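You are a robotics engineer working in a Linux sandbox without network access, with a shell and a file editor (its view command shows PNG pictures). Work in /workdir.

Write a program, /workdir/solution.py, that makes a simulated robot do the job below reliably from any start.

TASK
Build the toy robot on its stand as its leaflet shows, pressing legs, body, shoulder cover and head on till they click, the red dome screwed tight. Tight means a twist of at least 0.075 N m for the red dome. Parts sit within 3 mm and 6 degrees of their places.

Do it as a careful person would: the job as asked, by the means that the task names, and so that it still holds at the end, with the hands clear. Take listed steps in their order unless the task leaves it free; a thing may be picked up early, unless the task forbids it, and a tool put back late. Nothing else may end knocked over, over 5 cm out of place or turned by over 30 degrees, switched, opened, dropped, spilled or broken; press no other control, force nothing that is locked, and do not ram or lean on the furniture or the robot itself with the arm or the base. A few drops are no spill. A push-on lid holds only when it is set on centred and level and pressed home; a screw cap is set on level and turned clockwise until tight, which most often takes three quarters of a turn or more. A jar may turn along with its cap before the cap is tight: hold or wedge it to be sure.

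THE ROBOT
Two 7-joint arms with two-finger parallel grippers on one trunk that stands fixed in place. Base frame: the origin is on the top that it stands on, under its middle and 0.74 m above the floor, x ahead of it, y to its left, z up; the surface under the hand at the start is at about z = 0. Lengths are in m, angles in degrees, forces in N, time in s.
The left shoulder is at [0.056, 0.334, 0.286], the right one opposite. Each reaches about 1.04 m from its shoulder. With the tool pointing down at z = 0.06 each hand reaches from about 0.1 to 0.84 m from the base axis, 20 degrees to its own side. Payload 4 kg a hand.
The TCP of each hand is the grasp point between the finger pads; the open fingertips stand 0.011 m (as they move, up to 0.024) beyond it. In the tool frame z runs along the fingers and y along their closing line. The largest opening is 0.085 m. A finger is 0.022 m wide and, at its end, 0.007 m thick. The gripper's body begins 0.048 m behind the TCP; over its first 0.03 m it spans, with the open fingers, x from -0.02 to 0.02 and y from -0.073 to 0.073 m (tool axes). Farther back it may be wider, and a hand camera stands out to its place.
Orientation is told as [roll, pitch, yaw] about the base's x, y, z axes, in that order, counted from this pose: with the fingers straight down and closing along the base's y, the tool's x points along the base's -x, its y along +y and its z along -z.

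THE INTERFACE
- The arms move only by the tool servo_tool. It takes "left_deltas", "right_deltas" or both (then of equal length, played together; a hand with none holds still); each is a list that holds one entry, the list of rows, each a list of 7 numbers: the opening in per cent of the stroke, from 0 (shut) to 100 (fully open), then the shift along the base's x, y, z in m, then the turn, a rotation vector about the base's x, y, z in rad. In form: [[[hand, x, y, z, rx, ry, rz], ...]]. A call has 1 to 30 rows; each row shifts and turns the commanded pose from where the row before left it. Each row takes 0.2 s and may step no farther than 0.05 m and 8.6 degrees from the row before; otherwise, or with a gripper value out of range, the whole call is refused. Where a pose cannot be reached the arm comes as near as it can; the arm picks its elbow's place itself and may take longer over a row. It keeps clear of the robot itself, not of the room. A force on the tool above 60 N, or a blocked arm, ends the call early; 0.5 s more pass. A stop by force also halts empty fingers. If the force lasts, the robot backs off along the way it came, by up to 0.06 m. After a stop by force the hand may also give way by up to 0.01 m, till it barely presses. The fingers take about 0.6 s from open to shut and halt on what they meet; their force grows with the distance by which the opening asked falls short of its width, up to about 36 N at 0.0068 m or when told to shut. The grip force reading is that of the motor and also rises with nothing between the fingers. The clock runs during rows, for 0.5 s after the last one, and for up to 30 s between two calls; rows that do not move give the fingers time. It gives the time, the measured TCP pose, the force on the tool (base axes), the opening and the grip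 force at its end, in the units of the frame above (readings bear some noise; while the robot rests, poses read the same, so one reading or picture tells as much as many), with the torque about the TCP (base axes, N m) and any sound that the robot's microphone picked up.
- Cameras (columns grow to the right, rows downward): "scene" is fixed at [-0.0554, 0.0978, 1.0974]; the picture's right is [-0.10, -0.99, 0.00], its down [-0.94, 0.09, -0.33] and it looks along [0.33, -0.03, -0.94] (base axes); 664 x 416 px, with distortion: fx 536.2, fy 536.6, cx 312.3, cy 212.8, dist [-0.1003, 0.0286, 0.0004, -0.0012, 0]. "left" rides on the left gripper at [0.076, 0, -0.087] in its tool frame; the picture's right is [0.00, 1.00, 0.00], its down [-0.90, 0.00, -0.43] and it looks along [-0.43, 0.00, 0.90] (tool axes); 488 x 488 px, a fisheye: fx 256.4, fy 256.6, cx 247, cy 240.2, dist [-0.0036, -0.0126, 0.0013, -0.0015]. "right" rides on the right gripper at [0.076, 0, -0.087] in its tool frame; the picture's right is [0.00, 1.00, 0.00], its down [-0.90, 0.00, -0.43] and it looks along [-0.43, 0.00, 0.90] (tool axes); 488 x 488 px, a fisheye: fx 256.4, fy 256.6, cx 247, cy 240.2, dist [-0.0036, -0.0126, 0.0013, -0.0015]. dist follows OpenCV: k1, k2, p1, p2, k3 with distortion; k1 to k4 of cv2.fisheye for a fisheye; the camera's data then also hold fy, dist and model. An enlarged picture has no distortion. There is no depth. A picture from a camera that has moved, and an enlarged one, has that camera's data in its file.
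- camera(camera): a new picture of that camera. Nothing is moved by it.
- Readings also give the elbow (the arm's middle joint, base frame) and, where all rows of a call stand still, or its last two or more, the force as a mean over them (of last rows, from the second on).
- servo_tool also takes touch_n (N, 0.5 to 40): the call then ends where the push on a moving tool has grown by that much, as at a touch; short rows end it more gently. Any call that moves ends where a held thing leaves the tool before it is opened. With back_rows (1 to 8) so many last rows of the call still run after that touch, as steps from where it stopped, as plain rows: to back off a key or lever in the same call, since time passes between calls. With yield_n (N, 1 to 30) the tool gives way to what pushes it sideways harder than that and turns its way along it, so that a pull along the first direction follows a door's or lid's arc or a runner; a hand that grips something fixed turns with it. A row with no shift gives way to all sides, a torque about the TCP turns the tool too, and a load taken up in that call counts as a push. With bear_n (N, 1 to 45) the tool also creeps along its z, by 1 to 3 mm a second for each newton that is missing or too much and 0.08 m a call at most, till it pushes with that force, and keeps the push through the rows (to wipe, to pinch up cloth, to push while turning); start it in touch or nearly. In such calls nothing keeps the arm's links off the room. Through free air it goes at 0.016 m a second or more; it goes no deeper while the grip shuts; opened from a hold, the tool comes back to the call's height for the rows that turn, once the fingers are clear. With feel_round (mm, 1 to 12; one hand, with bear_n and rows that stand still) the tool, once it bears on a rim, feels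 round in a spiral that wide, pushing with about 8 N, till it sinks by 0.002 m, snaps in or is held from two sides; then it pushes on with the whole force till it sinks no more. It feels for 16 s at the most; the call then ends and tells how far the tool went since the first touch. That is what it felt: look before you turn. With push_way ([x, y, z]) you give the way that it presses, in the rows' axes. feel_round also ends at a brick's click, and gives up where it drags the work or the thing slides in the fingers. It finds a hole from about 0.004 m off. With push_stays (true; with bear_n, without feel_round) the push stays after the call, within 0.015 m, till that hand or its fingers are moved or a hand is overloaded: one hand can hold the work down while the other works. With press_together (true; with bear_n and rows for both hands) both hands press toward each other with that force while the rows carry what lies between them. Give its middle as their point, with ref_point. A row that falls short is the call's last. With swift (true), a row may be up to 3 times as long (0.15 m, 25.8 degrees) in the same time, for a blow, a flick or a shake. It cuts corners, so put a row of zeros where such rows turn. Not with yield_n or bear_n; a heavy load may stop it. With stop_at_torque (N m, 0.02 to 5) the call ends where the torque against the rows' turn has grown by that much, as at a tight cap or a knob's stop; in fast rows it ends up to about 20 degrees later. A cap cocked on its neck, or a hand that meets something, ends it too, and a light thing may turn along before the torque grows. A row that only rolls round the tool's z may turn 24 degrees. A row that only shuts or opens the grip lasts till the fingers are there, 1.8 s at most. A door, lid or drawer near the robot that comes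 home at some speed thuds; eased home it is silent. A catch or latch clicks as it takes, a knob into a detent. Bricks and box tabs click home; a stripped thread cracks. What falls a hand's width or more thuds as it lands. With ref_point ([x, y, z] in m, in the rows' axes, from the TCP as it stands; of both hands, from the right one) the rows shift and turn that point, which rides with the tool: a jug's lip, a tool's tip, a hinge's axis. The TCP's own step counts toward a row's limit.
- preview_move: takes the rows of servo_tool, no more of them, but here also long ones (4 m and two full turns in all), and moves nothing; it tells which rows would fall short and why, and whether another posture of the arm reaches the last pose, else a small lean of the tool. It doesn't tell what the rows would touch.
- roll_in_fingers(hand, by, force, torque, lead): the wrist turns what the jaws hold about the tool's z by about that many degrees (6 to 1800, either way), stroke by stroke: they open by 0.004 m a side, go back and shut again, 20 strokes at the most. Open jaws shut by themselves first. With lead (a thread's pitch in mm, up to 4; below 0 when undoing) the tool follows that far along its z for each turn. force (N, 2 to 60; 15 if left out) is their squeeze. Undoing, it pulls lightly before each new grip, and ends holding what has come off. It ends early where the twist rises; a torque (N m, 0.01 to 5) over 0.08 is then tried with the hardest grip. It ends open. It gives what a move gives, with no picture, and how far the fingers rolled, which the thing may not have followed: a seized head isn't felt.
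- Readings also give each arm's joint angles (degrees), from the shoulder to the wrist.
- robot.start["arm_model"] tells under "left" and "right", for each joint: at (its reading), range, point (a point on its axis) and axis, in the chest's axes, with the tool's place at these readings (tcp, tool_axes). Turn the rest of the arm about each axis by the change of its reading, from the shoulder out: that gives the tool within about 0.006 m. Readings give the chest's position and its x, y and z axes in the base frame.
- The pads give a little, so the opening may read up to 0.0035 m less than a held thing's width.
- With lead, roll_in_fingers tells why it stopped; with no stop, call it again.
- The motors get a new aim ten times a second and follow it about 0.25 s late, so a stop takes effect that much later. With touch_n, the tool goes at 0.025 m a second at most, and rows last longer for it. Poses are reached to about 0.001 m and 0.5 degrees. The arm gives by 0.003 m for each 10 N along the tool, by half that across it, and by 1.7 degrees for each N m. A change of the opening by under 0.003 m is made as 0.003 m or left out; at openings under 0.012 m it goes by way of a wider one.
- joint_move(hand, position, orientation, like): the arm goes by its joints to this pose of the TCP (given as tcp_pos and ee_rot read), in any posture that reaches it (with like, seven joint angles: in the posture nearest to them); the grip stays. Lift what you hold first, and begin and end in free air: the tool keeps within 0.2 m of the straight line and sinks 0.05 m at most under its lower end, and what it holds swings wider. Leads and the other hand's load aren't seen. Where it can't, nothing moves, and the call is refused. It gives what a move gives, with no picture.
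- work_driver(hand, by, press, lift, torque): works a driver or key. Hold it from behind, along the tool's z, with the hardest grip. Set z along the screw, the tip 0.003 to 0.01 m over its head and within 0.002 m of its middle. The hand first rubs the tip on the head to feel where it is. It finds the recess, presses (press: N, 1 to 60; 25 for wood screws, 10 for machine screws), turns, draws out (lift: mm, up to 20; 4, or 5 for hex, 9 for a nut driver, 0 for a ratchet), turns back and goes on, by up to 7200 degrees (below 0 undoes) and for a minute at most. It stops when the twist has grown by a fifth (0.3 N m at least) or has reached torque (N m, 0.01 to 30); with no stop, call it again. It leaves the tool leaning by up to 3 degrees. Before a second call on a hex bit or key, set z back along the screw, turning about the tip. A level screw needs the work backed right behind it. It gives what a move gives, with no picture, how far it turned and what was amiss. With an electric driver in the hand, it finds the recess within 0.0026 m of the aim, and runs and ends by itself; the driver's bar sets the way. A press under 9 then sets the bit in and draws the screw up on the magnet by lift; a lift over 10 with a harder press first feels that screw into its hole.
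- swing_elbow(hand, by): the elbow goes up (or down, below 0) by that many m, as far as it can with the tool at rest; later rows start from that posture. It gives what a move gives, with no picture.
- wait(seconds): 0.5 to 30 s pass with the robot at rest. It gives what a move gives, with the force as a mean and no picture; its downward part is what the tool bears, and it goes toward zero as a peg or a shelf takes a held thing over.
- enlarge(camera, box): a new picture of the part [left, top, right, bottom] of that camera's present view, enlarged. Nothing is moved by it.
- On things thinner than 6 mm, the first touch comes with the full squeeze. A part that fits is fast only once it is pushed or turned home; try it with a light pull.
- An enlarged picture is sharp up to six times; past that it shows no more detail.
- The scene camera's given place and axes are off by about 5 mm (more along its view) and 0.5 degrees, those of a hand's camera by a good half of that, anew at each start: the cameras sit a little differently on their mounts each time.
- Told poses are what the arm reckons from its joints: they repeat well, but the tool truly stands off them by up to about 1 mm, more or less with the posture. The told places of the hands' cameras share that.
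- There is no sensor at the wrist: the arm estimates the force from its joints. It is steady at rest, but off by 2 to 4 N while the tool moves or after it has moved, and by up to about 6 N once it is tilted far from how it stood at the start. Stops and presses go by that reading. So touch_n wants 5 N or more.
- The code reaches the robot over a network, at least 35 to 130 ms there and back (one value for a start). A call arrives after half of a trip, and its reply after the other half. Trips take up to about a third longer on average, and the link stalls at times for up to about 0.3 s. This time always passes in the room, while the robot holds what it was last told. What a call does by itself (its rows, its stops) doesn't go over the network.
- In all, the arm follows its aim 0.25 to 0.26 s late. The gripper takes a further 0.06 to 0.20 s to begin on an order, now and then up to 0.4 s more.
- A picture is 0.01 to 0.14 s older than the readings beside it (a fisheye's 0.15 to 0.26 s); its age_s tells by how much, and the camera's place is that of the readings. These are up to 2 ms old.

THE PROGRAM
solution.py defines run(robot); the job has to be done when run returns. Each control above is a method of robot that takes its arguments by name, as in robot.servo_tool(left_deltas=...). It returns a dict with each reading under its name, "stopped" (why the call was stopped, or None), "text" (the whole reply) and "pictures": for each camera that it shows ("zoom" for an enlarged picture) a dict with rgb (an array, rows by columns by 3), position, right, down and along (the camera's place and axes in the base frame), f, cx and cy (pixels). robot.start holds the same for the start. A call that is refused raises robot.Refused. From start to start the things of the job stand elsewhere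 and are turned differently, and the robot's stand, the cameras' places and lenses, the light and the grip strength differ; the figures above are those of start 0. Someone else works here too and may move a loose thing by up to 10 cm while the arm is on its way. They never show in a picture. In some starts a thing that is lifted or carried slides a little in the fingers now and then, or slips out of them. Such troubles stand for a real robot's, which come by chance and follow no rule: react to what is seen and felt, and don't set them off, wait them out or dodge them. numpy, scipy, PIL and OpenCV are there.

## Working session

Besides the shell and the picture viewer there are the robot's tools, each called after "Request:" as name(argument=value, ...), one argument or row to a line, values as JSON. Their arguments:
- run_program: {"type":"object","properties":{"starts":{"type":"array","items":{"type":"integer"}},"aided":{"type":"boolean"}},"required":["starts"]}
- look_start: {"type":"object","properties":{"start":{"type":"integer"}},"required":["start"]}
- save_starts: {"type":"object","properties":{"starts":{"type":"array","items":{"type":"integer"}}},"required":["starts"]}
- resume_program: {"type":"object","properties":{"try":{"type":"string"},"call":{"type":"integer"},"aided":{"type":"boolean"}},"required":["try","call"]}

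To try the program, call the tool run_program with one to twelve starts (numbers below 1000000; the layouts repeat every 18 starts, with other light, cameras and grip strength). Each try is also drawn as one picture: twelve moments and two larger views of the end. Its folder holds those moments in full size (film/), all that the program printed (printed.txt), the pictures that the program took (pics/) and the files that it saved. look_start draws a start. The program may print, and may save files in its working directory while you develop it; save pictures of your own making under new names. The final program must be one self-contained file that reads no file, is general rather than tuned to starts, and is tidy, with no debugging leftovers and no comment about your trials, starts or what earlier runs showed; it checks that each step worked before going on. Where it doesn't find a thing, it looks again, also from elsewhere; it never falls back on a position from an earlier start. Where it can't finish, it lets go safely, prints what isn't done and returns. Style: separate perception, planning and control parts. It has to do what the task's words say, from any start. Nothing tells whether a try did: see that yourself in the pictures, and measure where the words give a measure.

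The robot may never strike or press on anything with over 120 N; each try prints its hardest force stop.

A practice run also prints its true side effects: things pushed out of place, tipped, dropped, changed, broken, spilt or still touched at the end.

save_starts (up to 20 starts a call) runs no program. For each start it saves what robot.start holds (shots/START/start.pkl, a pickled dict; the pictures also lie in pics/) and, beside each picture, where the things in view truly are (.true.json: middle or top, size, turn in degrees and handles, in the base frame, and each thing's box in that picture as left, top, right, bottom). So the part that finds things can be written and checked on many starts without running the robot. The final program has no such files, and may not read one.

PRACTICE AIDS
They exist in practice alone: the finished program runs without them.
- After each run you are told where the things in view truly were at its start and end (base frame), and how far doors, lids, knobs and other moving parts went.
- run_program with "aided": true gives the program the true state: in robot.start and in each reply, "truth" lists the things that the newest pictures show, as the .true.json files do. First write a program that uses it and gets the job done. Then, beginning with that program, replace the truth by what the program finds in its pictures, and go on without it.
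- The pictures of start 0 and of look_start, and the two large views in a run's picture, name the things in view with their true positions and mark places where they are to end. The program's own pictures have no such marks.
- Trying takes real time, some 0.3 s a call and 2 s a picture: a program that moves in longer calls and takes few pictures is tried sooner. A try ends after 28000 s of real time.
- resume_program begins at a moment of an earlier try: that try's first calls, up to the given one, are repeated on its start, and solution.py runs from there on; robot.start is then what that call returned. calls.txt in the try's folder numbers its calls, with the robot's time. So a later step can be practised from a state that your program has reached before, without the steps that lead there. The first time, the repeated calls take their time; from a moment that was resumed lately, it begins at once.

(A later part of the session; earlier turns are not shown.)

```bash
cd /workdir/dev && cat c_search.py
```

```text
# ======================================================================================================================
# Perception: the search for a shape's pose
# ======================================================================================================================

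CHART_F, BEARINGS, UNKNOWN = 360.0, 8, 0.3
SURE = {'battery': 0.38, 'antenna': 0.33, 'dome': 0.35}


def ramp(value, low, high):
    return np.clip((value - low) / (high - low), 0, 1)


def colour_maps(rgb):
    """For each colour, how well each pixel of a picture without colour cast agrees with it."""
    r, g, b = np.moveaxis(rgb, -1, 0)
    across, up = r - (g + b) / 2, 0.866 * (g - b)
    hue, light = np.degrees(np.arctan2(up, across)), rgb.max(-1)
    strength = np.hypot(across, up) / (light + 20)

    def band(middle, width):
        return ramp(np.abs((hue - middle + 180) % 360 - 180), width + 8, width)

    plain = ramp(strength, 0.3, 0.15)
    dull = np.maximum(plain, 0.8 * band(110, 45) * ramp(light, 110, 70))
    yellow = np.maximum(band(50, 10) * ramp(strength, 0.35, 0.55),
                        0.7 * band(48, 8) * ramp(strength, 0.12, 0.2) * ramp(light, 160, 200))
    return np.array([band(0, 14) * ramp(strength, 0.12, 0.3), band(215, 25) * ramp(strength, 0.1, 0.25),
                     yellow, band(108, 50) * ramp(strength, 0.08, 0.2), dull,
                     dull * ramp(light, 150, 100), band(36, 10) * ramp(strength, 0.15, 0.28),
                     np.full(hue.shape, 0.7)], np.float32)


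def disc(radius):
    return cv2.getStructuringElement(cv2.MORPH_ELLIPSE, (2 * int(radius) + 1,) * 2)


def cloth_map(colours, millimetre):
    """The red and yellow patches that are too broad for any part; a millimetre is so many pixels."""
    found = []
    for colour in (RED, YELLOW):
        mask = cv2.morphologyEx(np.uint8(colours[colour] > 0.72), cv2.MORPH_CLOSE, disc(4 * millimetre))
        core = np.uint8(cv2.distanceTransform(mask, cv2.DIST_L2, 3) > 28 * millimetre)
        found.append(mask * (cv2.distanceTransform(1 - core, cv2.DIST_L2, 3) < 70 * millimetre))
        labels = cv2.connectedComponents(found[-1])[1]
        found[-1] = np.isin(labels, labels[core > 0])
    return np.any(found, 0)


class Chart:
    """A view at a coarse scale, as maps of colours and of the nearness to edges of each bearing."""

    def __init__(self, view):
        scale = CHART_F / view.f
        rgb = cv2.resize(view.rgb, None, fx=scale, fy=scale, interpolation=cv2.INTER_AREA).astype(np.float32)
        self.centre, self.size = np.float32((view.centre + 0.5) * scale - 0.5), np.array(rgb.shape[1::-1])
        tones = tones_of(rgb, 0.6)
        across, down = (cv2.Sobel(tones, -1, *order, scale=0.25) for order in ((1, 0), (0, 1)))
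        steps = [np.linalg.norm(np.cos(a) * down - np.sin(a) * across, axis=2)
                 for a in np.arange(BEARINGS) * np.pi / BEARINGS]
        edges = []
        for k, step in enumerate(steps):
            step = np.maximum(step - 1.2 * steps[k - BEARINGS // 2] - 0.015, 0)
            step *= ramp(step / (cv2.dilate(step, np.ones((3, 3))) + 1e-6), 0.5, 0.9)
            near = step = step / (step + 0.06)
            for share in (0.8, 0.55, 0.3, 0.12):
                step = cv2.dilate(step, np.uint8([[0, 1, 0], [1, 1, 1], [0, 1, 0]]))
                near = np.maximum(near, share * step)
            edges.append(near)
        edges = np.maximum(np.array(edges) - 0.5 * np.min(edges, 0), 0)
        self.hidden = np.pad(np.zeros(self.size[::-1] - 2, np.uint8), 1, constant_values=1)
        self.hidden |= self.covered(view, view.hand)
        colours = colour_maps(cv2.GaussianBlur(rgb, (0, 0), 0.6) / view.mount.cast)
        maps = np.concatenate([edges, colours, [cloth_map(colours, MM * CHART_F / view.eye[2])]])
        self.maps = (255 * np.where(self.hidden, UNKNOWN, maps)).astype(np.uint8)

    def covered(self, view, boxes):
        """The cells that the boxes cover."""
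        mask = np.zeros(self.size[::-1], np.uint8)
        pixels = (view.project(boxes.corners())[0] + 0.5) * CHART_F / view.f
        for corners in np.clip(pixels, -5000, 5000).astype(np.int32).reshape(-1, 8, 2):
            cv2.fillConvexPoly(mask, cv2.convexHull(corners), 1)
        return mask

    def cells(self, plane):
        """The cells of points of the image plane."""
        u = np.clip(plane[..., 0] * CHART_F + (self.centre[0] + 0.5), 0, self.size[0] - 1).astype(np.int32)
        v = np.clip(plane[..., 1] * CHART_F + (self.centre[1] + 0.5), 0, self.size[1] - 1).astype(np.int32)
        return v * int(self.size[0]) + u

    def read(self, layer, cells):
        return self.maps.ravel()[cells + self.hidden.size * np.asarray(layer, np.int32)] * np.float32(1 / 255)


def cells_of(view, points):
    """The cells of the view's chart on which points fall, and which of them the view shows."""
    cells = view.chart.cells((view.project(points)[0] - view.centre) / view.f)
    return cells, view.chart.hidden.ravel()[cells] == 0


class Sketches:
    """A few edge points and patches of a shape for each way of looking at it."""

    COUNT, EDGES, PATCHES = 150, 64, 20

    def __init__(self, shape):
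        height, bearing = np.linspace(-1, 1, self.COUNT), np.arange(self.COUNT) * np.pi * (3 - np.sqrt(5))
        ways = np.c_[np.sqrt(1 - height ** 2)[:, None] * np.c_[np.cos(bearing), np.sin(bearing)], height]
        rows, self.ways = [], np.float32(ways.T)
        for way in ways:
            eye = shape.middle + 0.35 * way
            index, places, out = shape.silhouette(eye)
            tangents = shape.edges['tangent'][index]
            edges = self.spread(np.linalg.norm(np.cross(tangents, way), axis=1) * (0.6 + 0.4 * out.any(1)), self.EDGES)
            index, square = shape.facing(eye)
            patches = index[self.spread(square, self.PATCHES)] if len(index) else np.zeros(self.PATCHES, int)
            rows.append((places[edges], tangents[edges], shape.patches['place'][patches],
                         shape.patches['colour'][patches]))
        self.places, self.tangents, self.patches, self.colours = (np.float32(column) for column in zip(*rows))

    @staticmethod
    def spread(weights, count):
        """Picks by weight in such an order that the first few are spread evenly, too."""
        shares = (0.3 + np.arange(count) * (np.sqrt(5) - 1) / 2) % 1
        return np.searchsorted(np.cumsum(weights), shares * weights.sum())


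sketches_of = functools.cache(Sketches)


def resemblance(shape, T, views, detail=1.0, most=4):
    """How well the shape at each of the poses agrees with the edges and colours in its nearest views."""
    sketches, centres = sketches_of(shape), carry(T, [shape.middle])[:, 0]
    distances = np.array([np.where(cells_of(view, centres)[1], np.linalg.norm(centres - view.eye, axis=1), np.inf)
                          for view in views])
    used = np.isfinite(distances) & (distances <= np.sort(distances, 0)[min(most, len(views)) - 1])
    edges, patches = int(detail * Sketches.EDGES), int(detail * Sketches.PATCHES)
    total = np.zeros(len(T))
    for view, chosen in zip(views, used):
        for rows in np.array_split(np.nonzero(chosen)[0], chosen.sum() // 2000 + 1):
            seen = np.float32(inverse(view.camera) @ T[rows])
            R, p = np.ascontiguousarray(seen[:, :3, :3].transpose(0, 2, 1)), seen[:, None, :3, 3]
            aspect = ((-(R * p).sum(2) - np.float32(shape.middle)) @ sketches.ways).argmax(1)
            points, tangents = sketches.places[aspect, :edges] @ R + p, sketches.tangents[aspect, :edges] @ R
            plane = points[..., :2] / points[..., 2:]
            along = tangents[..., :2] - plane * tangents[..., 2:]
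            bearing = np.rint(np.arctan2(along[..., 1], along[..., 0]) * (BEARINGS / np.pi)).astype(np.int32) % BEARINGS
            points = sketches.patches[aspect, :patches] @ R + p
            colours = view.chart.read(BEARINGS + sketches.colours[aspect, :patches],
                                      view.chart.cells(points[..., :2] / points[..., 2:]))
            total[rows] += view.chart.read(bearing, view.chart.cells(plane)).mean(1) * (0.25 + 0.75 * colours.mean(1))
    return (total + 0.1) / (used.sum(0) + 0.5)


def jiggled(shape, T, shift, degrees, random, level=False):
    """The poses, each shifted and turned about the shape's middle at random; level ones stay level."""
    centres = carry(T, [shape.middle])[..., 0, :]
    size = random.uniform(0.15, 1.3, centres.shape[:-1] + (2,))
    R = rot(random.normal(size=centres.shape) * np.radians(degrees) * size[..., :1] * (EZ if level else 1))
    moved = centres + random.normal(size=centres.shape) * shift * size[..., 1:] * (1 - EZ if level else 1)
    return pose(R, moved - (R @ centres[..., None])[..., 0]) @ T


def anneal(shape, T, rate, random, level, rounds=10, tries=20):
    """Lets each pose climb to the best rating near it; gives the poses and ratings, the best first."""
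    rows = np.arange(len(T))
    for shift in np.geomspace(0.004, 0.0009, rounds):
        trials = np.repeat(T[:, None], tries, 1)
        trials[:, 1:] = jiggled(shape, trials[:, 1:], shift, np.degrees(2.4 * shift / shape.size), random, level)
        ratings = rate(trials.reshape(-1, 4, 4)).reshape(len(T), tries)
        T, best = trials[rows, ratings.argmax(1)], ratings.max(1)
    order = np.argsort(-best)
    return T[order], best[order]


def apart(shape, T, others):
    """How far the shape at the pose T is from lying as at each of the other poses (m)."""
    probes = np.array([shape.low, shape.high, (shape.low[0], shape.high[1], shape.high[2])])
    if not shape.turns:
        probes = probes * EZ
    mine = carry(T @ shape.likenesses(360), probes)
    return np.linalg.norm(carry(others, probes)[..., None, :, :] - mine, axis=-1).max(-1).min(-1)


def distinct(shape, T, count, gap, crowd):
    """The first poses that differ by the gap, with at most a crowd of them on one spot."""
    centres, kept = carry(T, [shape.middle])[:, 0], []
    left = np.ones(len(T), bool)
    while left.any() and len(kept) < count:
        kept.append(left.argmax())
        near = np.linalg.norm(centres - centres[kept[-1]], axis=1) < 0.35 * shape.size
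        if near[kept].sum() < crowd:
            near[near] = apart(shape, T[kept[-1]], T[near]) < gap
        left &= ~near
    return T[kept]


def lookalikes(shape, T):
    """The poses in which the shape's main piece fills about the same room."""
    main = shape.pieces[0]
    pivot = shape.middle if main.circular else main.centre
    turns = Rotation.create_group('O').as_matrix()
    turns = turns[(np.abs(np.log(np.abs(turns) @ main.half / main.half)) < 0.15).all(1)]
    return distinct(shape, T @ pose(turns, pivot - turns @ pivot), 8, 0.003, 8)


def evidence(shape, T, views, blockers):
    """The share of the expected edges and colours that the views show, and the sum of what speaks for the pose."""
    found = expected = coloured = faces = 0.0
    for view in views:
        outline = Outline(shape, T, view, blockers)
        if len(outline) > 3:
            found += outline.match(view.mount.doubt)[1] @ outline.weight
            expected += outline.weight.sum()
            index, square = shape.facing(carry(inverse(T), [view.eye])[0])
            if len(index):
                points = carry(T, shape.patches['place'][index])
                cells, shown = cells_of(view, points)
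                square = square * (shown & ~view.blocked(points, blockers))
                coloured += view.chart.read(BEARINGS + shape.patches['colour'][index], cells) @ square
                faces += square.sum()
    share = found / (expected + 8) * (0.25 + 0.75 * (coloured + 0.5) / (faces + 0.5))
    return share, (found - 0.3 * expected - 2.0 * (faces - coloured)) * shape.step


class Thing:
    """A thing of some kind, where it is believed to be."""

    def __init__(self, kind, T, share=1.0):
        self.kind, self.shape, self.pose, self.share = kind, SHAPES[kind], T, share

    @property
    def boxes(self):
        return self.shape.boxes.at(self.pose)

    @property
    def middle(self):
        return carry(self.pose, [self.shape.middle])[0]

    @property
    def hull(self):
        return carry(self.pose, self.shape.hull)

    def become(self, found):
        self.pose, self.share = found.pose, found.share


def boxes_of(things):
    return Boxes.join(thing.boxes for thing in things)


def lattice(low, high, pitch):
    """Points on the table between two corners."""
    x, y = np.meshgrid(np.arange(low[0], high[0], pitch), np.arange(low[1], high[1], pitch))
    return np.stack([x, y, 0 * x], -1)


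def top_heights(points, fixed):
    """The heights of the highest of the upright boxes over each point, or of the table."""
    tops = fixed.frames[:, 2, 3] + fixed.halves[:, 2]
    over = fixed.grown(EZ).distances(points) < 0
    return np.max(over * tops, -1, initial=0.0)


def tinted(views, points, colour):
    """The share of the views that show this colour at each point."""
    total, count = np.zeros((2,) + points.shape[:-1])
    for view in views:
        cells, shown = cells_of(view, points)
        total, count = total + shown * view.chart.read(BEARINGS + colour, cells), count + shown
    return total / np.maximum(count, 1)


def busy(views, points, radius, known, past_cloths):
    """How clearly edges of crossing bearings, not those of the known boxes, lie within the radius of each point."""
    best = np.zeros(len(points))
    for view in views:
        chart, (cells, shown) = view.chart, cells_of(view, points)
        explained = chart.hidden | chart.covered(view, known) | (chart.maps[BEARINGS + CLOTH] > 127) * past_cloths
        layers = chart.maps[:BEARINGS] * (1 - cv2.dilate(explained.astype(np.uint8), disc(4)))
        window = np.ones((2 * int(radius * CHART_F / view.eye[2]) + 1,) * 2)
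        near = np.array([cv2.dilate(cv2.blur(layer, (5, 5)), window) for layer in layers])
        best = np.maximum(best, shown * np.minimum(near, np.roll(near, BEARINGS // 2, 0)).max(0).ravel()[cells] / 255)
    return best


def plates_of(things):
    """The boards without their holders."""
    return Boxes.join(SHAPES['board'].boxes.at(thing.pose) for thing in things if thing.kind.endswith('board'))


def solids_of(things):
    """All boxes but those of the boards' plates."""
    return Boxes.join(thing.boxes[int(thing.kind.endswith('board')):] for thing in things)


def cores_of(things):
    """The room in which no part can be."""
    return Boxes.join([plates_of(things), boxes_of(thing for thing in things if thing.kind in (*COUNTS, 'stand'))])


def level_guesses(kind, views, low, high, random):
    """Poses in which a furnishing of this kind could stand between two corners of the table."""
    spots, (rest, yaw, spread) = lattice(low, high, 0.008).reshape(-1, 3), FURNISHINGS[kind]
    spots = spots[tinted(views, spots, SHAPES[kind].pieces[0].colour) > 0.5]
    count = 60000 if len(spots) else 0
    return pose(turn(EZ, yaw + random.uniform(-spread, spread, count)), random.choice(spots, count)) @ rest


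def upright_guesses(views, low, high, others, effort):
    """A round part standing at every spot where edges show."""
    spots = lattice(low, high, 0.002).reshape(-1, 3)
    spots = spots + top_heights(spots, plates_of(others))[:, None] * EZ
    parts = boxes_of(other for other in others if other.kind in COUNTS)
    return pose(p=spots[busy(views, spots + 0.03 * EZ, 0.015, parts, effort == 1) > 0.25])


def loose_guesses(kind, views, low, high, others, random, effort):
    """Poses in which a part could lie, going by its colour; only a greater effort looks beside the cloths."""
    shape, spots = SHAPES[kind], lattice(low, high, 0.004)
    colour, reach = shape.pieces[0].colour, 0.3 * shape.size * (kind == 'collar')
    likely = np.max([tinted(views, spots + (x, y, z), colour) for z in (0.015, 0.035)
                     for x, y in {(0, 0), (reach, 0), (0, reach)}], 0) > 0.3
    spots = spots[likely]
    spots = spots[busy(views, spots + 0.015 * EZ, 0.35 * shape.size, solids_of(others), effort == 1) > 0.25]
    spots = spots[cores_of(others).distances(spots + 0.015 * EZ).min(1, initial=1.0) > 0]
    rests, margins = (np.array(column) for column in zip(*shape.rests))
    odds = (np.minimum(margins, 40) + 10) * np.where(rests[:, 2, 2] > 0.99, 3, 1)
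    count = effort * min(60000, 250 * len(spots))
    spots = random.choice(spots, count) + random.uniform(-0.002, 0.002, (count, 3)) * (1 - EZ)
    leans = rot(random.normal(size=(count, 3)) * (0.22, 0.22, 0) * (random.random((count, 1)) < 0.5))
    T = pose(turn(EZ, random.uniform(0, 360, count)) @ leans, spots) @ random.choice(rests, count, p=odds / odds.sum())
    floor = top_heights(spots, plates_of(others)) * np.where(angle(leans) > 4, random.random(count), 1)
    return shifted(T, (floor - carry(T, shape.hull)[..., 2].min(1))[:, None] * EZ)


def resting(kind):
    """What is known beforehand of the pose of a thing of this kind that is roughly placed."""
    return belief((0.01, 0.01, 1e-6), (1e-4, 1e-4, 10.0)) if kind in FURNISHINGS else belief(0.01, 15.0)


def best_fits(kind, T, views, others, random, count, chains, rivals=()):
    """Refines the likeliest of the poses; gives the best of them and of the rivals that overlap nothing else."""
    shape, level, blockers = SHAPES[kind], kind in FURNISHINGS, boxes_of(others)
    cores = cores_of(others)

    def rate(poses, detail=1.0, most=4):
        lowest = carry(poses, shape.hull)[..., 2].min(1)
        return resemblance(shape, poses, views, detail, most) * ramp(lowest, -0.012, -0.003)

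    def free(poses, boxes):
        return shape.boxes.at(poses).gap(boxes, 0.001) > -0.004

    for detail, most, keep in ((0.3, 1, 50 * chains), (1.0, 4, 15 * chains)):
        T = T[np.argsort(-rate(T, detail, most))[:keep]] if len(T) else T
    T = distinct(shape, T[free(T, cores)], chains, 0.012, 10)
    if not len(T):
        return list(rivals)
    T = distinct(shape, anneal(shape, T, rate, random, level, 8, 14)[0], 3 * count + 3, 0.008, 3)
    if kind == 'stand' or not level:
        T = np.concatenate([lookalikes(shape, each) for each in T])
        T = T[T[:, 2, 2] > 0.99] if level else T
    fits = []
    T = distinct(shape, anneal(shape, T, rate, random, level)[0], 4 * count + 4, 0.004, 5)
    for each in [*T, *(rival.pose for rival in rivals)]:
        near = [view for view in views if cells_of(view, carry(each, shape.hull))[1].any()]
        each = fit(shape, each, near, blockers, 0.002, resting(kind))[0]
        fits.append((evidence(shape, each, near, blockers), each))
    found = []
    for (share, _), each in sorted(fits, key=lambda entry: -entry[0][1]):
        if len(found) < count and free(each, Boxes.join([cores, boxes_of(found)])):
            found.append(Thing(kind, each, share))
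    return found


def seek(kind, views, low, high, others, random, count=1):
    """Finds up to so many things of a kind between two corners of the table, trying harder if it is in doubt."""
    if kind in FURNISHINGS:
        return best_fits(kind, level_guesses(kind, views, low, high, random), views, others, random, count, 100)
    found = []
    for effort in (1, 4):
        T = [loose_guesses(kind, views, low, high, others, random, effort)]
        if not SHAPES[kind].turns:
            T.append(upright_guesses(views, low, high, others, effort))
        found = best_fits(kind, np.concatenate(T), views, others, random, count, 60 * effort + 30 * count, found)
        if sum(thing.share > SURE.get(kind, 0.45) for thing in found) == count:
            break
    return found


def calibrate(things, views, spreads):
    """Moves the cameras on their mounts, and the things with them, until all views agree."""
    mounts, starts = list(dict.fromkeys(view.mount for view in views)), [thing.pose for thing in things]
    unknowns = mounts + views + things
    columns = dict(zip(unknowns, np.arange(6 * len(unknowns)).reshape(-1, 6)))
    for spread in spreads:
        normal, pull = np.zeros((6 * len(unknowns),) * 2), np.zeros(6 * len(unknowns))
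        priors = ([(belief((0.0025, 0.0025, 0.005), 0.3), mount.offset, np.eye(4), np.zeros(3)) for mount in mounts]
                  + [(belief(0.0004, 0.05), view.sag, np.eye(4), np.zeros(3)) for view in views]
                  + [(resting(thing.kind), thing.pose, start, thing.middle) for thing, start in zip(things, starts)])
        for own, (prior, now, expected, centre) in zip(columns.values(), priors):
            normal[np.ix_(own, own)], pull[own] = prior, prior @ step_between(now, expected, centre)
        for thing in things:
            blockers = boxes_of(other for other in things if other is not thing)
            for outline in (Outline(thing.shape, thing.pose, view, blockers) for view in views):
                if len(outline) > 3:
                    view, (rows, misses, _) = outline.view, outline.equations(spread, thing.middle)
                    R = view.camera[:3, :3]
                    lens = -np.c_[rows[:, :3] @ R, np.cross(outline.points - view.eye, rows[:, :3]) @ R]
                    rows, own = np.c_[lens, lens, rows], np.r_[columns[view.mount], columns[view], columns[thing]]
                    normal[np.ix_(own, own)] += rows.T @ rows
                    pull[own] += rows.T @ misses
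        steps = dict(zip(unknowns, np.linalg.solve(normal, pull).reshape(-1, 6)))
        for mount in mounts:
            mount.offset, mount.doubt = mount.offset @ nudged(np.eye(4), steps[mount], np.zeros(3)), 0.0005
        for view in views:
            view.sag = view.sag @ nudged(np.eye(4), steps[view], np.zeros(3))
        for thing in things:
            thing.pose = nudged(thing.pose, steps[thing], thing.middle)


def find_boards(views, random):
    """The two boards with their holders; the cameras are calibrated on them."""
    def weight(board):
        return evidence(board.shape, board.pose, views, NOTHING)[1]

    plates = seek('board', views, (0.15, -0.4), (0.45, 0.95), [], random, 2)
    calibrate(plates, views, np.geomspace(0.012, 0.0006, 12))
    options = [[max((Thing(kind, plate.pose @ flip) for flip in plate.shape.likenesses()), key=weight)
                for kind, plate in zip(('post board', 'slot board'), order)] for order in (plates, plates[::-1])]
    boards = max(options, key=lambda option: sum(map(weight, option)))
    calibrate(boards, views, np.geomspace(0.003, 0.0005, 5))
    return [board for board in boards if evidence(board.shape, board.pose, views, NOTHING)[0] > 0.3]


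def find_cloths(views, low, high, things):
    """Upright boxes round the room that the cloths may take, going by their outlines in the views."""
    pitch = 0.012
    spots = lattice(np.subtract(low, 0.15), np.add(high, 0.15), pitch).reshape(-1, 3)
    heights = np.zeros(len(spots))
    for z in np.arange(0.01, 0.075, 0.015):
        cloth = tinted(views, spots + z * EZ, CLOTH) > 0.6
        heights[cloth & (heights > z - 0.011) & (boxes_of(things).distances(spots + z * EZ).min(1) > 0.006)] = z + 0.01
    spots, heights = spots[heights > 0], heights[heights > 0]
    return Boxes(pose(p=spots + heights[:, None] * EZ / 2), np.c_[np.full((len(spots), 2), pitch / 2), heights / 2])
```

```bash
cd /workdir/dev && cat c_fit.py dv.py mk.sh sm.sh seg.sh
```

```text
# ======================================================================================================================
# Perception: pictures, and the fitting of shapes to their edges
# ======================================================================================================================

class Mount:
    """Where a hand camera truly sits, in the frame of its told place, and the colour cast of its pictures."""

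    def __init__(self):
        self.offset, self.doubt, self.cast = np.eye(4), 0.004, np.ones(3, np.float32)


class View:
    """An enlarged picture of a hand camera with the hand that hides a part of it."""

    def __init__(self, picture, mount, hand):
        self.rgb, self.mount, self.hand = np.ascontiguousarray(picture['rgb']), mount, hand
        axes = np.array([picture['right'], picture['down'], picture['along']]).T
        self.told = pose(Rotation.from_matrix(axes).as_matrix(), picture['position'])
        self.f, self.centre = picture['f'], np.array([picture['cx'], picture['cy']])
        self.size = np.array(self.rgb.shape[1::-1])
        self.sag, self.cache = np.eye(4), {}

    @property
    def camera(self):
        return self.told @ self.mount.offset @ self.sag

    @property
    def eye(self):
        return self.camera[:3, 3]

    def project(self, points):
        """The pixels and depths of points."""
        camera = self.camera
        local = (points - camera[:3, 3]) @ camera[:3, :3]
        depth = np.maximum(local[..., 2], 1e-4)
        return self.centre + self.f * local[..., :2] / depth[..., None], depth

    def rays(self, pixels):
        local = np.concatenate([(pixels - self.centre) / self.f, np.ones(pixels.shape[:-1] + (1,))], -1)
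        return local @ self.camera[:3, :3].T

    def contains(self, pixels, border=2):
        return ((pixels > border) & (pixels < self.size - 1 - border)).all(-1)

    def blocked(self, points, blockers):
        """Which points the hand or other boxes hide."""
        return Boxes.join([self.hand, blockers.grown(-0.6 * MM)]).hide(points, self.eye)

    def tones(self, blur):
        if blur not in self.cache:
            self.cache[blur] = tones_of(self.rgb, blur)
        return self.cache[blur]

    def chart(self):
        return Chart(self)


def tones_of(rgb, blur):
    """Lightness and two colour differences on a scale that favours neither light nor shade."""
    level = np.log(cv2.GaussianBlur(rgb.astype(np.float32), (0, 0), blur) + 30)
    return cv2.transform(level, np.float32([[0.35, 0.45, 0.2], [0.7, -0.7, 0], [0.3, 0.3, -0.6]]))


def colour_cast(views):
    """The tint of the table top, which fills most of the views."""
    pixels = np.concatenate([view.rgb[::8, ::8].reshape(-1, 3) for view in views]).astype(np.float32) + 1
    tints = pixels / pixels.mean(1, keepdims=True)
    return np.median(tints[(np.abs(tints - 1).max(1) < 0.2) & (pixels.mean(1) > 90)], 0)


def stitch(pictures, corner, side):
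    """Joins pictures that were taken from one place into one of a square window of the image plane."""
    f = np.mean([picture['f'] for picture in pictures])
    size, centre = (int(f * side),) * 2, -f * corner
    total, count = np.zeros(size + (3,), np.float32), np.full(size + (1,), 1e-6, np.float32)
    for picture in pictures:
        scale = f / picture['f']
        warp = np.c_[scale * np.eye(2), centre - scale * np.array([picture['cx'], picture['cy']])]
        depth = cv2.distanceTransform(np.pad(np.ones(picture['rgb'].shape[:2], np.uint8), 1), cv2.DIST_L1, 3)
        weight = cv2.warpAffine(depth[1:-1, 1:-1], warp, size)[..., None]
        total += weight * cv2.warpAffine(picture['rgb'], warp, size, flags=cv2.INTER_CUBIC,
                                         borderMode=cv2.BORDER_REPLICATE)
        count += weight
    return dict(pictures[-1], rgb=(total / count + 0.5).astype(np.uint8), f=f, cx=centre[0], cy=centre[1])


def sample(image, pixels):
    """Bilinear samples of an image at pixels (n, m, 2)."""
    return cv2.remap(image, np.ascontiguousarray(pixels, np.float32), None, cv2.INTER_LINEAR,
                     borderMode=cv2.BORDER_REPLICATE)


class Outline:
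    """The edge points of a shape that a view shows when the shape has the pose T."""

    def __init__(self, shape, T, view, blockers):
        e = shape.edges
        index, local, out = shape.silhouette(carry(inverse(T), [view.eye])[0])
        points = carry(T, local)
        pixels, depth = view.project(points)
        ahead = view.project(points + 1e-4 * e['tangent'][index] @ T[:3, :3].T)[0] - pixels
        length = np.linalg.norm(ahead, axis=1) * depth / view.f / 1e-4
        shown = view.contains(pixels) & (length > 0.25)
        if shown.any():
            shown[shown] = ~view.blocked(points[shown], blockers)
        self.view, self.index = view, index[shown]
        self.local, self.points = local[shown], points[shown]
        self.pixels, self.depth = pixels[shown], depth[shown]
        self.normals = unit(ahead[shown]) @ np.array([[0, 1], [-1, 0]])
        self.outward = np.sign((out[shown] @ T[:3, :3].T * self.pulls()).sum(1))
        self.vague = np.where(self.outward, 0.0, 0.6 * e['radius'][self.index])
        self.colours = e['colour'][self.index]
        self.weight = np.minimum(length[shown], 1)

    def __len__(self):
        return len(self.index)

    def steps(self, reach):
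        """The strength of steps in tone across each edge point, out to so many pixels, and where they lie."""
        blur = 0.8 if reach < 9 else 1.6
        offsets = np.arange(-int(reach / blur) - 2, int(reach / blur) + 3) * blur
        across = self.pixels[:, None] + offsets[:, None] * self.normals[:, None]
        along = 1.8 * blur * self.normals[:, None, ::-1] * (1, -1)
        before, level, after = (sample(self.view.tones(blur), across + k * along) for k in (-1, 0, 1))
        level = (before + level + after) / 3
        strength = np.linalg.norm(level[:, 2:] - level[:, :-2], axis=2)
        return np.maximum(strength - 0.5 * np.linalg.norm(after - before, axis=2)[:, 1:-1], 0), offsets[1:-1]

    def match(self, spread):
        """For each edge point the distance to the likeliest edge within about the spread (m), and its quality."""
        scale = self.view.f / np.median(self.depth)
        sigma = np.maximum(np.hypot(spread, self.vague) * scale, 0.9)[:, None]
        strength, offsets = self.steps(min(2.5 * sigma.max(), 45))
        left, middle, right = strength[:, :-2], strength[:, 1:-1], strength[:, 2:]
        peak = (middle > left) & (middle >= right)
        places = offsets[1:-1] + (offsets[1] - offsets[0]) * np.where(
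            peak, 0.5 * (right - left) / np.maximum(2 * middle - left - right, 1e-9), 0)
        quality = np.maximum(middle - 0.012, 0)
        quality = peak * quality / (quality + 0.04) * np.exp(-0.5 * (places / sigma) ** 2)
        if spread > 0.0008:
            quality *= 0.3 + 0.7 * self.coloured(places - (0.0015 * scale * self.outward)[:, None])
        rows, best = np.arange(len(self)), quality.argmax(1)
        return places[rows, best] * self.depth / self.view.f, quality[rows, best]

    def coloured(self, offsets):
        """How well the picture has the edge's own colour so many pixels across it; this tells it from a shadow's."""
        view, pixels = self.view, self.pixels[:, None] + offsets[..., None] * self.normals[:, None]
        return view.chart.read(BEARINGS + self.colours[:, None], view.chart.cells((pixels - view.centre) / view.f))

    def pulls(self):
        """How far each edge point moves across its edge (m at its depth) for a shift of it in the base frame."""
        lean = (self.normals * (self.pixels - self.view.centre)).sum(1) / self.view.f
        return np.c_[self.normals, -lean] @ self.view.camera[:3, :3].T

    def equations(self, spread, centre):
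        """Weighted rows for a shift and a turn about the centre, with what they should add up to."""
        miss, quality = self.match(spread)
        noise = np.sqrt((0.35 * spread) ** 2 + (0.5 * self.depth / self.view.f) ** 2 + self.vague ** 2 + 1e-4 ** 2)
        weight = np.sqrt(0.3 * quality * self.weight) / noise
        pulls = self.pulls()
        return np.c_[pulls, np.cross(self.points - centre, pulls)] * weight[:, None], miss * weight, weight


def nudged(T, step, centre):
    R = rot(step[3:])
    return pose(R, centre + step[:3] - R @ centre) @ T


def step_between(T, goal, centre):
    """The shift and the turn about the centre that take the pose T to the goal."""
    move = goal @ inverse(T)
    return np.r_[carry(move, [centre])[0] - centre, rotvec(move[:3, :3])]


def belief(shift, degrees, axes=None):
    """The information of a pose known to so many metres and degrees along the axes."""
    axes = np.eye(3) if axes is None else axes
    information = np.zeros((6, 6))
    information[:3, :3] = axes / np.square(np.ones(3) * shift) @ axes.T
    information[3:, 3:] = axes / np.square(np.radians(np.ones(3) * degrees)) @ axes.T
    return information


def fit(shape, T, views, blockers, spread=0.003, prior=None):
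    """Draws the pose T onto the edges in the views; gives the pose and the information that they hold on it."""
    start, prior = T, belief(0.01, 15.0) if prior is None else prior
    information = np.zeros((6, 6))
    for spread in np.geomspace(spread, 0.00035, 6 + int(spread / 0.0008)):
        centre = carry(T, [shape.middle])[0]
        information, pull = np.zeros((6, 6)), prior @ step_between(T, start, centre)
        for outline in (Outline(shape, T, view, blockers) for view in views):
            if len(outline) > 3:
                rows, misses, _ = outline.equations(spread, centre)
                information += rows.T @ rows
                pull += rows.T @ misses
        T = nudged(T, np.linalg.solve(information + prior, pull), centre)
    return T, information
import os; os.environ['OMP_NUM_THREADS']=os.environ['OPENBLAS_NUM_THREADS']='1'
exec(open('/workdir/dev/devfit.py').read()); cv2.setNumThreads(1)
import glob
S0=pickle.load(open('/workdir/shots/0/start.pkl','rb'))
chains={s:Chain(S0['arm_model'][s],S0['chest position']) for s in ('left','right')}; arms=[Arm(s,chains) for s in chains]
def rundir(r): return sorted(glob.glob(f'/workdir/runs/*{r}'))[-1]
def state(r,n=None):
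    fs=sorted(glob.glob(rundir(r)+'/state_*.pkl'),key=lambda f:int(f.split('_')[-1][:-4])); s=pickle.load(open(fs[n] if n is not None and n<20 else fs[-1] if n is None else rundir(r)+f'/state_{n}.pkl','rb'))
    b=Bench(); b.things=[Thing(*x) for x in s['things']]; b.clutter=Boxes(*s['cloths']); b.low,b.high=s['low'],s['high']
    return b,{k:[b.things[i] for i in v] for k,v in s['fitted'].items()},s
def snapshot(r,n):
    d=pickle.load(open(glob.glob(rundir(r)+f'/v{n:03d}_*.pkl')[0],'rb')); vs=[]; ms={}
    for o in d['views']:
        m=ms.setdefault(o['offset'].tobytes(),Mount()); m.offset,m.cast,m.doubt=o['offset'],o['cast'],0.0005
        v=View(dict(rgb=cv2.imdecode(o['rgb'],1),right=o['told'][:3,0],down=o['told'][:3,1],along=o['told'][:3,2],position=o['told'][:3,3],f=o['f'],cx=o['centre'][0],cy=o['centre'][1]),m,Boxes(*o['hand'])); v.sag=o['sag']; vs.append(v)
    return vs,[Thing(*x) for x in d['things']],[Thing(*x) for x in d['others']],d['truth']
def showsnaps(r,ns,cols=4,size=400,overlay=True):
    ims=[]
    for n in ns:
        vs,ts,os_,_=snapshot(r,n)
        for v in vs: ims.append(label(cv2.resize(draw(v,[(t.shape,t.pose) for t in ts]*overlay,boxes_of(os_)),(size,size),interpolation=cv2.INTER_AREA),f'{n} {ts[0].kind if ts else ""}'))
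    grid(ims,cols)
if __name__=='__main__' and len(sys.argv)>2 and sys.argv[0].endswith('dv.py'):
    showsnaps(sys.argv[1],[int(x) for x in sys.argv[2].split(',')],*[int(x) for x in sys.argv[3:]])
#!/bin/bash
# mk.sh [state file to resume from] [extra dev file]
cd /workdir/dev
cat a_geometry.py b_shapes.py b_models.py c_fit.py c_search.py c_track.py d_kinematics.py e_grasps.py e_plan.py f_hand.py g_crew.py h_build.py x_hooks.py $2 > ../solution.py
echo "RESUME = '$1'" >> ../solution.py
python3 -m pyflakes ../solution.py 2>/dev/null | grep -v "imported but unused"; python3 -c "compile(open('/workdir/solution.py').read(),'s','exec')"
#!/bin/bash
# sm.sh RUN : one line per handling
./lg.sh $1 | python3 -c "
import sys,re
out=''
for l in sys.stdin:
    m=re.match(r'\[(\d+) (\d+)s\] (.*)',l.strip())
    if not m: continue
    c,t,r=m.groups(); w=r.split(); sh=re.search(r'share (\S+)',r); sh=sh.group(1)[1:] if sh else ''
    if w[0]=='=====': out+=f'\n{c} {w[1]}:'
    elif w[0] in('examine','search','take','seated'): out+=' '+dict(examine='ex',search='SEARCH',take='tk',seated='ok')[w[0]]+sh
    elif w[0]=='hold':
        v=[float(x) for x in re.findall(r'-?\d+\.\d*',r)[:6]]
        if max(map(abs,v[:3]))>1.5 or max(map(abs,v[3:]))>3 or float('0'+sh)<0.35: out+=f' H({v[0]:.0f},{v[1]:.0f},{v[2]:.0f},r{v[4]:.0f}){sh}'
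    elif w[0]=='placing': out+=' >'+w[1]
    elif w[0]=='probe': out+='.'
    elif w[0]=='press': out+='p'
    elif w[0] in('SOUND',): out+=' '+w[1]
    elif w[0] in('STOPPED','Setback:','REFUSED','POSTURE','Given'): out+=' !'+(r[:60] if w[0] in('STOPPED','Setback:') else w[0])
print(out)"
seg () 
{ 
    ./lg.sh $1 | awk -v a=$2 -v b=$3 '{n=substr($1,2)+0; if(n>=a&&n<=b)print}' | cut -c1-150
}
seg "$@"
```

```bash
cd /workdir/dev && cat t_plan.py t_fail.py t_diag.py both.sh; ls /tmp/fail_*; cat d_kinematics.py | head -40
```

```text
exec(open('/workdir/dev/t_detect.py').read().split("if __na"+"me__")[0])
S0=pickle.load(open('/workdir/shots/0/start.pkl','rb'))
def bench_of(st):
    b=Bench(); b.things=[Thing(*x) for x in pickle.load(open(f'/tmp/det{st}.pkl','rb')) if x[2]>.4 or x[0] not in COUNTS]
    y=[x.middle[1] for x in b.things[:3]]; b.low,b.high=np.array((0.02,min(y)-.24)),np.array((0.53,max(y)+.24))
    if not os.path.exists(f'/tmp/cloth{st}.pkl'):
        vs=calibrated(st)[0]; c=find_cloths(vs,b.low,b.high,b.things); pickle.dump((c.frames,c.halves),open(f'/tmp/cloth{st}.pkl','wb'))
    b.clutter=Boxes(*pickle.load(open(f'/tmp/cloth{st}.pkl','rb')))
    ant=max(b.of_kind('antenna'),key=lambda t:t.middle[0]).middle
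    b.things.append(Thing('leaflet',pose(turn(EZ,-90.),(ant[0]+0.1,ant[1]+0.3,0))@FURNISHINGS['leaflet'][0]))
    return b
if __name__=='__main__':
  chains={s:Chain(S0['arm_model'][s],S0['chest position']) for s in ('left','right')}; arms=[Arm(s,chains) for s in chains]
  for k in COUNTS: grasps_of(SHAPES[k])
  for st in map(int,sys.argv[1:]):
    b=bench_of(st); t0=time.time(); fitted={'stand':b.of_kind('stand')}; msg=[]; active='left'
    post={s:np.radians(S0[s+'_joint angles']) for s in chains}
    for kind,joint in LEAFLET.items():
        fitted[kind]=[]; seats=seats_on(kind,joint,fitted[joint.host])
        while seats:
            loose=[t for t in b.of_kind(kind) if t not in fitted[kind]]; m=kind[:3]+':'
            if not loose: part=Thing(kind,np.eye(4)); b.things.append(part); m+='missing'; pick=None
            for n in range(5):
                for part in loose:
                    it=Itinerary(b,arms,part,seats,REGRASP+n); pick=it.pick(part.pose,post,active)
                    if pick: break
                if not pick: m+='FAIL!!'; pickle.dump(([(t.kind,t.pose,t.share) for t in b.things],(b.clutter.frames,b.clutter.halves),b.low,b.high,{k:[b.things.index(t) for t in v] for k,v in fitted.items()},b.things.index(part)),open(f'/tmp/fail_{st}_{kind}.pkl','wb')); break
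                loose=[part]; active=pick.arm.side; pl=pick.placing; post[active]=pl.posture
                m+=f"{active[0]}{slant(-(pick.pose@pick.hold)[:3,2]):.0f}>{slant(-(pl.pose@pick.hold)[:3,2]):.0f}w{it.grasps.widths[pick.grasp]*1000:.0f}"+(f'd{pl.drop*1000:.0f}' if pl.drop else '')
                part.pose=pl.pose
                if pl.seat in seats: break
                m+='[H]' if pl.seat else '[T]'
            seat=pl.seat if pick and pl.seat in seats else seats[0]
            part.pose=seat.pose; seats.remove(seat); fitted[kind].append(part); msg.append(m)
    print(st,f'{time.time()-t0:.0f}s',' '.join(m for m in msg if '[' in m or '!' in m or 'miss' in m),flush=True)
exec(open('/workdir/dev/t_plan.py').read().split("if __na"+"me__")[0])
import glob
def load(f):
    th,cl,lo,hi,fi,ip=pickle.load(open(f,'rb')); b=Bench(); b.things=[Thing(*x) for x in th]; b.clutter=Boxes(*cl); b.low,b.high=lo,hi
    return b,{k:[b.things[i] for i in v] for k,v in fi.items()},b.things[ip]
if __name__=='__main__':
  ims=[]
  for f in sorted(glob.glob('/tmp/fail_*')):
    st=int(f.split('_')[1]); b,fi,part=load(f)
    if part.middle[0]<0.02: continue
    vs=calibrated(st)[0]
    vs=sorted([v for v in vs if cells_of(v,part.middle[None])[1][0]],key=lambda v:np.linalg.norm(v.eye-part.middle))
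    for v in vs[:2]:
        im=v.rgb.copy(); c,d=v.project(part.middle); r=int(0.11*v.f/d)
        for p in v.project(b.clutter.frames[:,:3,3]+b.clutter.halves*EZ)[0]: cv2.circle(im,tuple(p.astype(int)),3,(0,255,255),-1)
        for p in v.project(part.hull)[0]: cv2.circle(im,tuple(p.astype(int)),2,(0,255,0),-1)
        im=cv2.getRectSubPix(im,(2*r,2*r),tuple(map(float,c)))
        ims.append(label(cv2.resize(im,(320,320),interpolation=cv2.INTER_AREA),f'{st} {part.kind} {part.middle.round(2)}'))
  grid(ims,4)
exec(open('/workdir/dev/t_fail.py').read().split("if __na"+"me__")[0])
chains={s:Chain(S0['arm_model'][s],S0['chest position']) for s in ('left','right')}; arms=[Arm(s,chains) for s in chains]
for f in sys.argv[1:] or sorted(glob.glob('/tmp/fail_*')):
    b,fi,part=load(f); kind=part.kind
    if part.middle[0]<0.02 or kind=='head': continue
    joint=LEAFLET[kind]; seats=[x for x in seats_on(kind,joint,fi[joint.host]) if not x.taken(kind,b,part)]
    it=Itinerary(b,arms,part,seats,REGRASP); print(f,'stops',[(('H' if x.seat else 'T'),round(float(x.onward),1)) for x in it.stops])
    cl=b.clutter; b.clutter=NOTHING; noc=b.obstacles(part); b.clutter=cl
    sets={'all':it.obstacles,'nocloth':noc,'things':Boxes.join([ROOM,boxes_of(b.others(part))]),'noleaf':Boxes.join([ROOM,boxes_of([t for t in b.others(part) if t.kind!='leaflet'])]),'room':ROOM}
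    for k,o in sets.items():
        s0=Berth(part.shape,part.pose,o,[None]); s1=Berth(part.shape,part.pose,o,arms); tot=s1.costs[:,0]+(it.grasps.flaws[:,None]+it.remaining)[:,None]
        print('  ',k,np.isfinite(s0.costs).sum(),np.isfinite(s1.costs).sum((1,2,3,4)),tot.min((1,2,3)).round(1),end=';')
    e0=Arm.entrance; log=[]
    def ent(self,tool,shifts,hand,obstacles,near):
        q=e0(self,tool,shifts,hand,obstacles,near)
        ways=np.concatenate([shifted(tool,np.linspace(0,1,8)[1:,None]*sh) for sh in shifts])
        log.append(f"{self.side[0]}{tool[:3,3].round(2)}t{slant(-tool[:3,2]):.0f}{'ok' if q is not None else 'gap%.0f'%(1000*hand.at(ways).gap(Boxes.join([obstacles,self.partner,self.chain.column]),0.002).min())}"); return q
    Arm.entrance=ent; p=it.pick(part.pose,dict(PARKING),'left'); Arm.entrance=e0
    print('\n  ',bool(p),len(log),*log[:4],'...',*log[-2:])
#!/bin/bash
(python3 $1 0 1 2 3 4 5 24 25 26 > /tmp/a.txt &  python3 $1 27 28 29 30 31 32 33 34 35 > /tmp/b.txt; wait); cat /tmp/a.txt /tmp/b.txt
/tmp/fail_25_head.pkl
/tmp/fail_25_leg.pkl
/tmp/fail_26_arm.pkl
/tmp/fail_29_battery.pkl
/tmp/fail_30_body.pkl
/tmp/fail_32_arm.pkl
/tmp/fail_32_panel.pkl
/tmp/fail_35_panel.pkl


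# ======================================================================================================================
# Planning: the robot's own shape, its postures and its ways
# ======================================================================================================================

STROKE, ARM_GAP = 0.085, 0.025
PAD_HALF_WIDTH, PAD_LENGTH = 0.011, 0.0375
CAMERA_PLACE = np.array([0.076, 0.0, -0.087])
CAMERA_AXES = unit([[0, 1, 0], [-0.903, 0, -0.43], [-0.43, 0, 0.903]]).T
TABLE = Boxes.spanning((-0.5, 1.0, -1.5, 1.5, -0.2, 0.0))
WALL_AND_SHELF = Boxes.spanning((0.68, 1.0, -1.5, 1.5, 0.0, 1.2), (0.41, 1.0, -1.5, 1.5, 0.725, 1.2))
SIDE_WALL = Boxes.spanning((-1.0, 1.0, -1.5, -0.67, 0.0, 1.2))
MAST = Boxes.spanning((-0.08, 0.09, -0.065, 0.065, 0.0, 0.14), (-0.5, 0.03, -0.09, 0.09, 0.0, 0.3),
                      (-0.5, -0.03, -0.14, 0.14, 0.0, 1.0))


def tip_reach(width):
    """How far the fingertips stand beyond the TCP at this opening."""
    return np.sqrt(0.0575 ** 2 - (width / 2 - 0.0057) ** 2) - 0.0331


def finger_boxes(width):
    """Pads, finger backs and links at this opening, in the tool frame."""
    def link(a, b, half_x, side):
        a, b = np.array([0, side * a[0], a[1]]), np.array([0, side * b[0], b[1]])
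        return Boxes([pose(align(EZ, b - a), (a + b) / 2)], [(half_x, 0.0065, np.linalg.norm(b - a) / 2 + 0.006)])

    y, tip = width / 2, tip_reach(width)
    swing = np.radians(np.interp(width, (0.0, 0.025, STROKE), (38.0, 23.0, -12.0)))
    driver = (0.0306 + 0.0325 * np.cos(swing), -0.0845 + 0.0325 * np.sin(swing))
    groups = [Boxes.spanning(*[(-0.011, 0.011, s * y, s * (y + 0.007), tip - PAD_LENGTH, tip) for s in (-1, 1)])]
    for s in (-1, 1):
        groups += [Boxes.spanning((-0.011, 0.011, s * (y + 0.006), s * (y + 0.013), tip - 0.040, tip - 0.0055),
                                  (-0.015, 0.015, s * (y + 0.002), s * (y + 0.030), tip - 0.054, tip - 0.038)),
                   link((0.0132, -0.0775), (y + 0.0075, tip - 0.0445), 0.0195, s),
                   link(driver, (y + 0.0255, tip - 0.051), 0.014, s)]
    return Boxes.join(groups)
```

```bash
cd /workdir/dev && rm /tmp/fail_25_*; python3 t_fail.py; python3 t_diag.py
```

```text
/tmp/fail_26_arm.pkl stops [('H', 5.6), ('H', 7.1), ('H', 5.6), ('H', 5.9), ('T', 12.6), ('T', 14.0), ('T', 14.0)]
   all 0 [0 0] [inf inf];   nocloth 0 [0 0] [inf inf];   things 0 [0 0] [inf inf];   noleaf 0 [0 0] [inf inf];   room 730 [715 539] [11.  12.6];
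   False 0 ...
/tmp/fail_29_battery.pkl stops []
   all 109 [109   0] [inf inf];   nocloth 109 [109   0] [inf inf];   things 109 [109   0] [inf inf];   noleaf 181 [161   0] [10.7  inf];   room 199 [179   0] [10.7  inf];
   False 0 ...
/tmp/fail_30_body.pkl stops [('T', 3.5), ('T', 10.2), ('T', 6.4)]
   all 807 [363   0] [6.5 inf];   nocloth 852 [363   0] [6.5 inf];   things 924 [363   0] [6.5 inf];   noleaf 1125 [368   0] [6.5 inf];   room 1180 [421   0] [6.5 inf];
   False 15 l[0.42 0.87 0.07]t9ok l[0.42 0.87 0.06]t9ok l[0.5  0.93 0.05]t9gap2 l[0.5  0.93 0.05]t9gap2 ... l[0.47 0.92 0.07]t9ok l[0.37 0.5  0.13]t90gap2
/tmp/fail_32_arm.pkl stops [('H', 5.3), ('H', 5.6), ('H', 5.3), ('H', 5.6), ('T', 12.3), ('T', 13.6), ('T', 13.9)]
   all 0 [0 0] [inf inf];   nocloth 240 [  0 108] [ inf 16.9];   things 281 [  0 139] [ inf 16.9];   noleaf 281 [  0 139] [ inf 16.9];   room 403 [  0 251] [ inf 12.1];
   False 0 ...
/tmp/fail_32_panel.pkl stops [('H', 7.5), ('H', 6.3), ('T', 15.8), ('T', 7.6)]
   all 159 [53 96] [inf inf];   nocloth 159 [53 96] [inf inf];   things 159 [53 96] [inf inf];   noleaf 159 [53 96] [inf inf];   room 1370 [362 575] [ 6.8 19.7];
   False 0 ...
/tmp/fail_35_panel.pkl stops [('H', 6.3), ('H', 6.3), ('T', 15.6), ('T', 7.4)]
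   all 55 [17 12] [inf inf];   nocloth 55 [17 12] [inf inf];   things 55 [17 12] [inf inf];   noleaf 55 [17 12] [inf inf];   room 1353 [444 546] [6.8 7.4];
   False 0 ...
```

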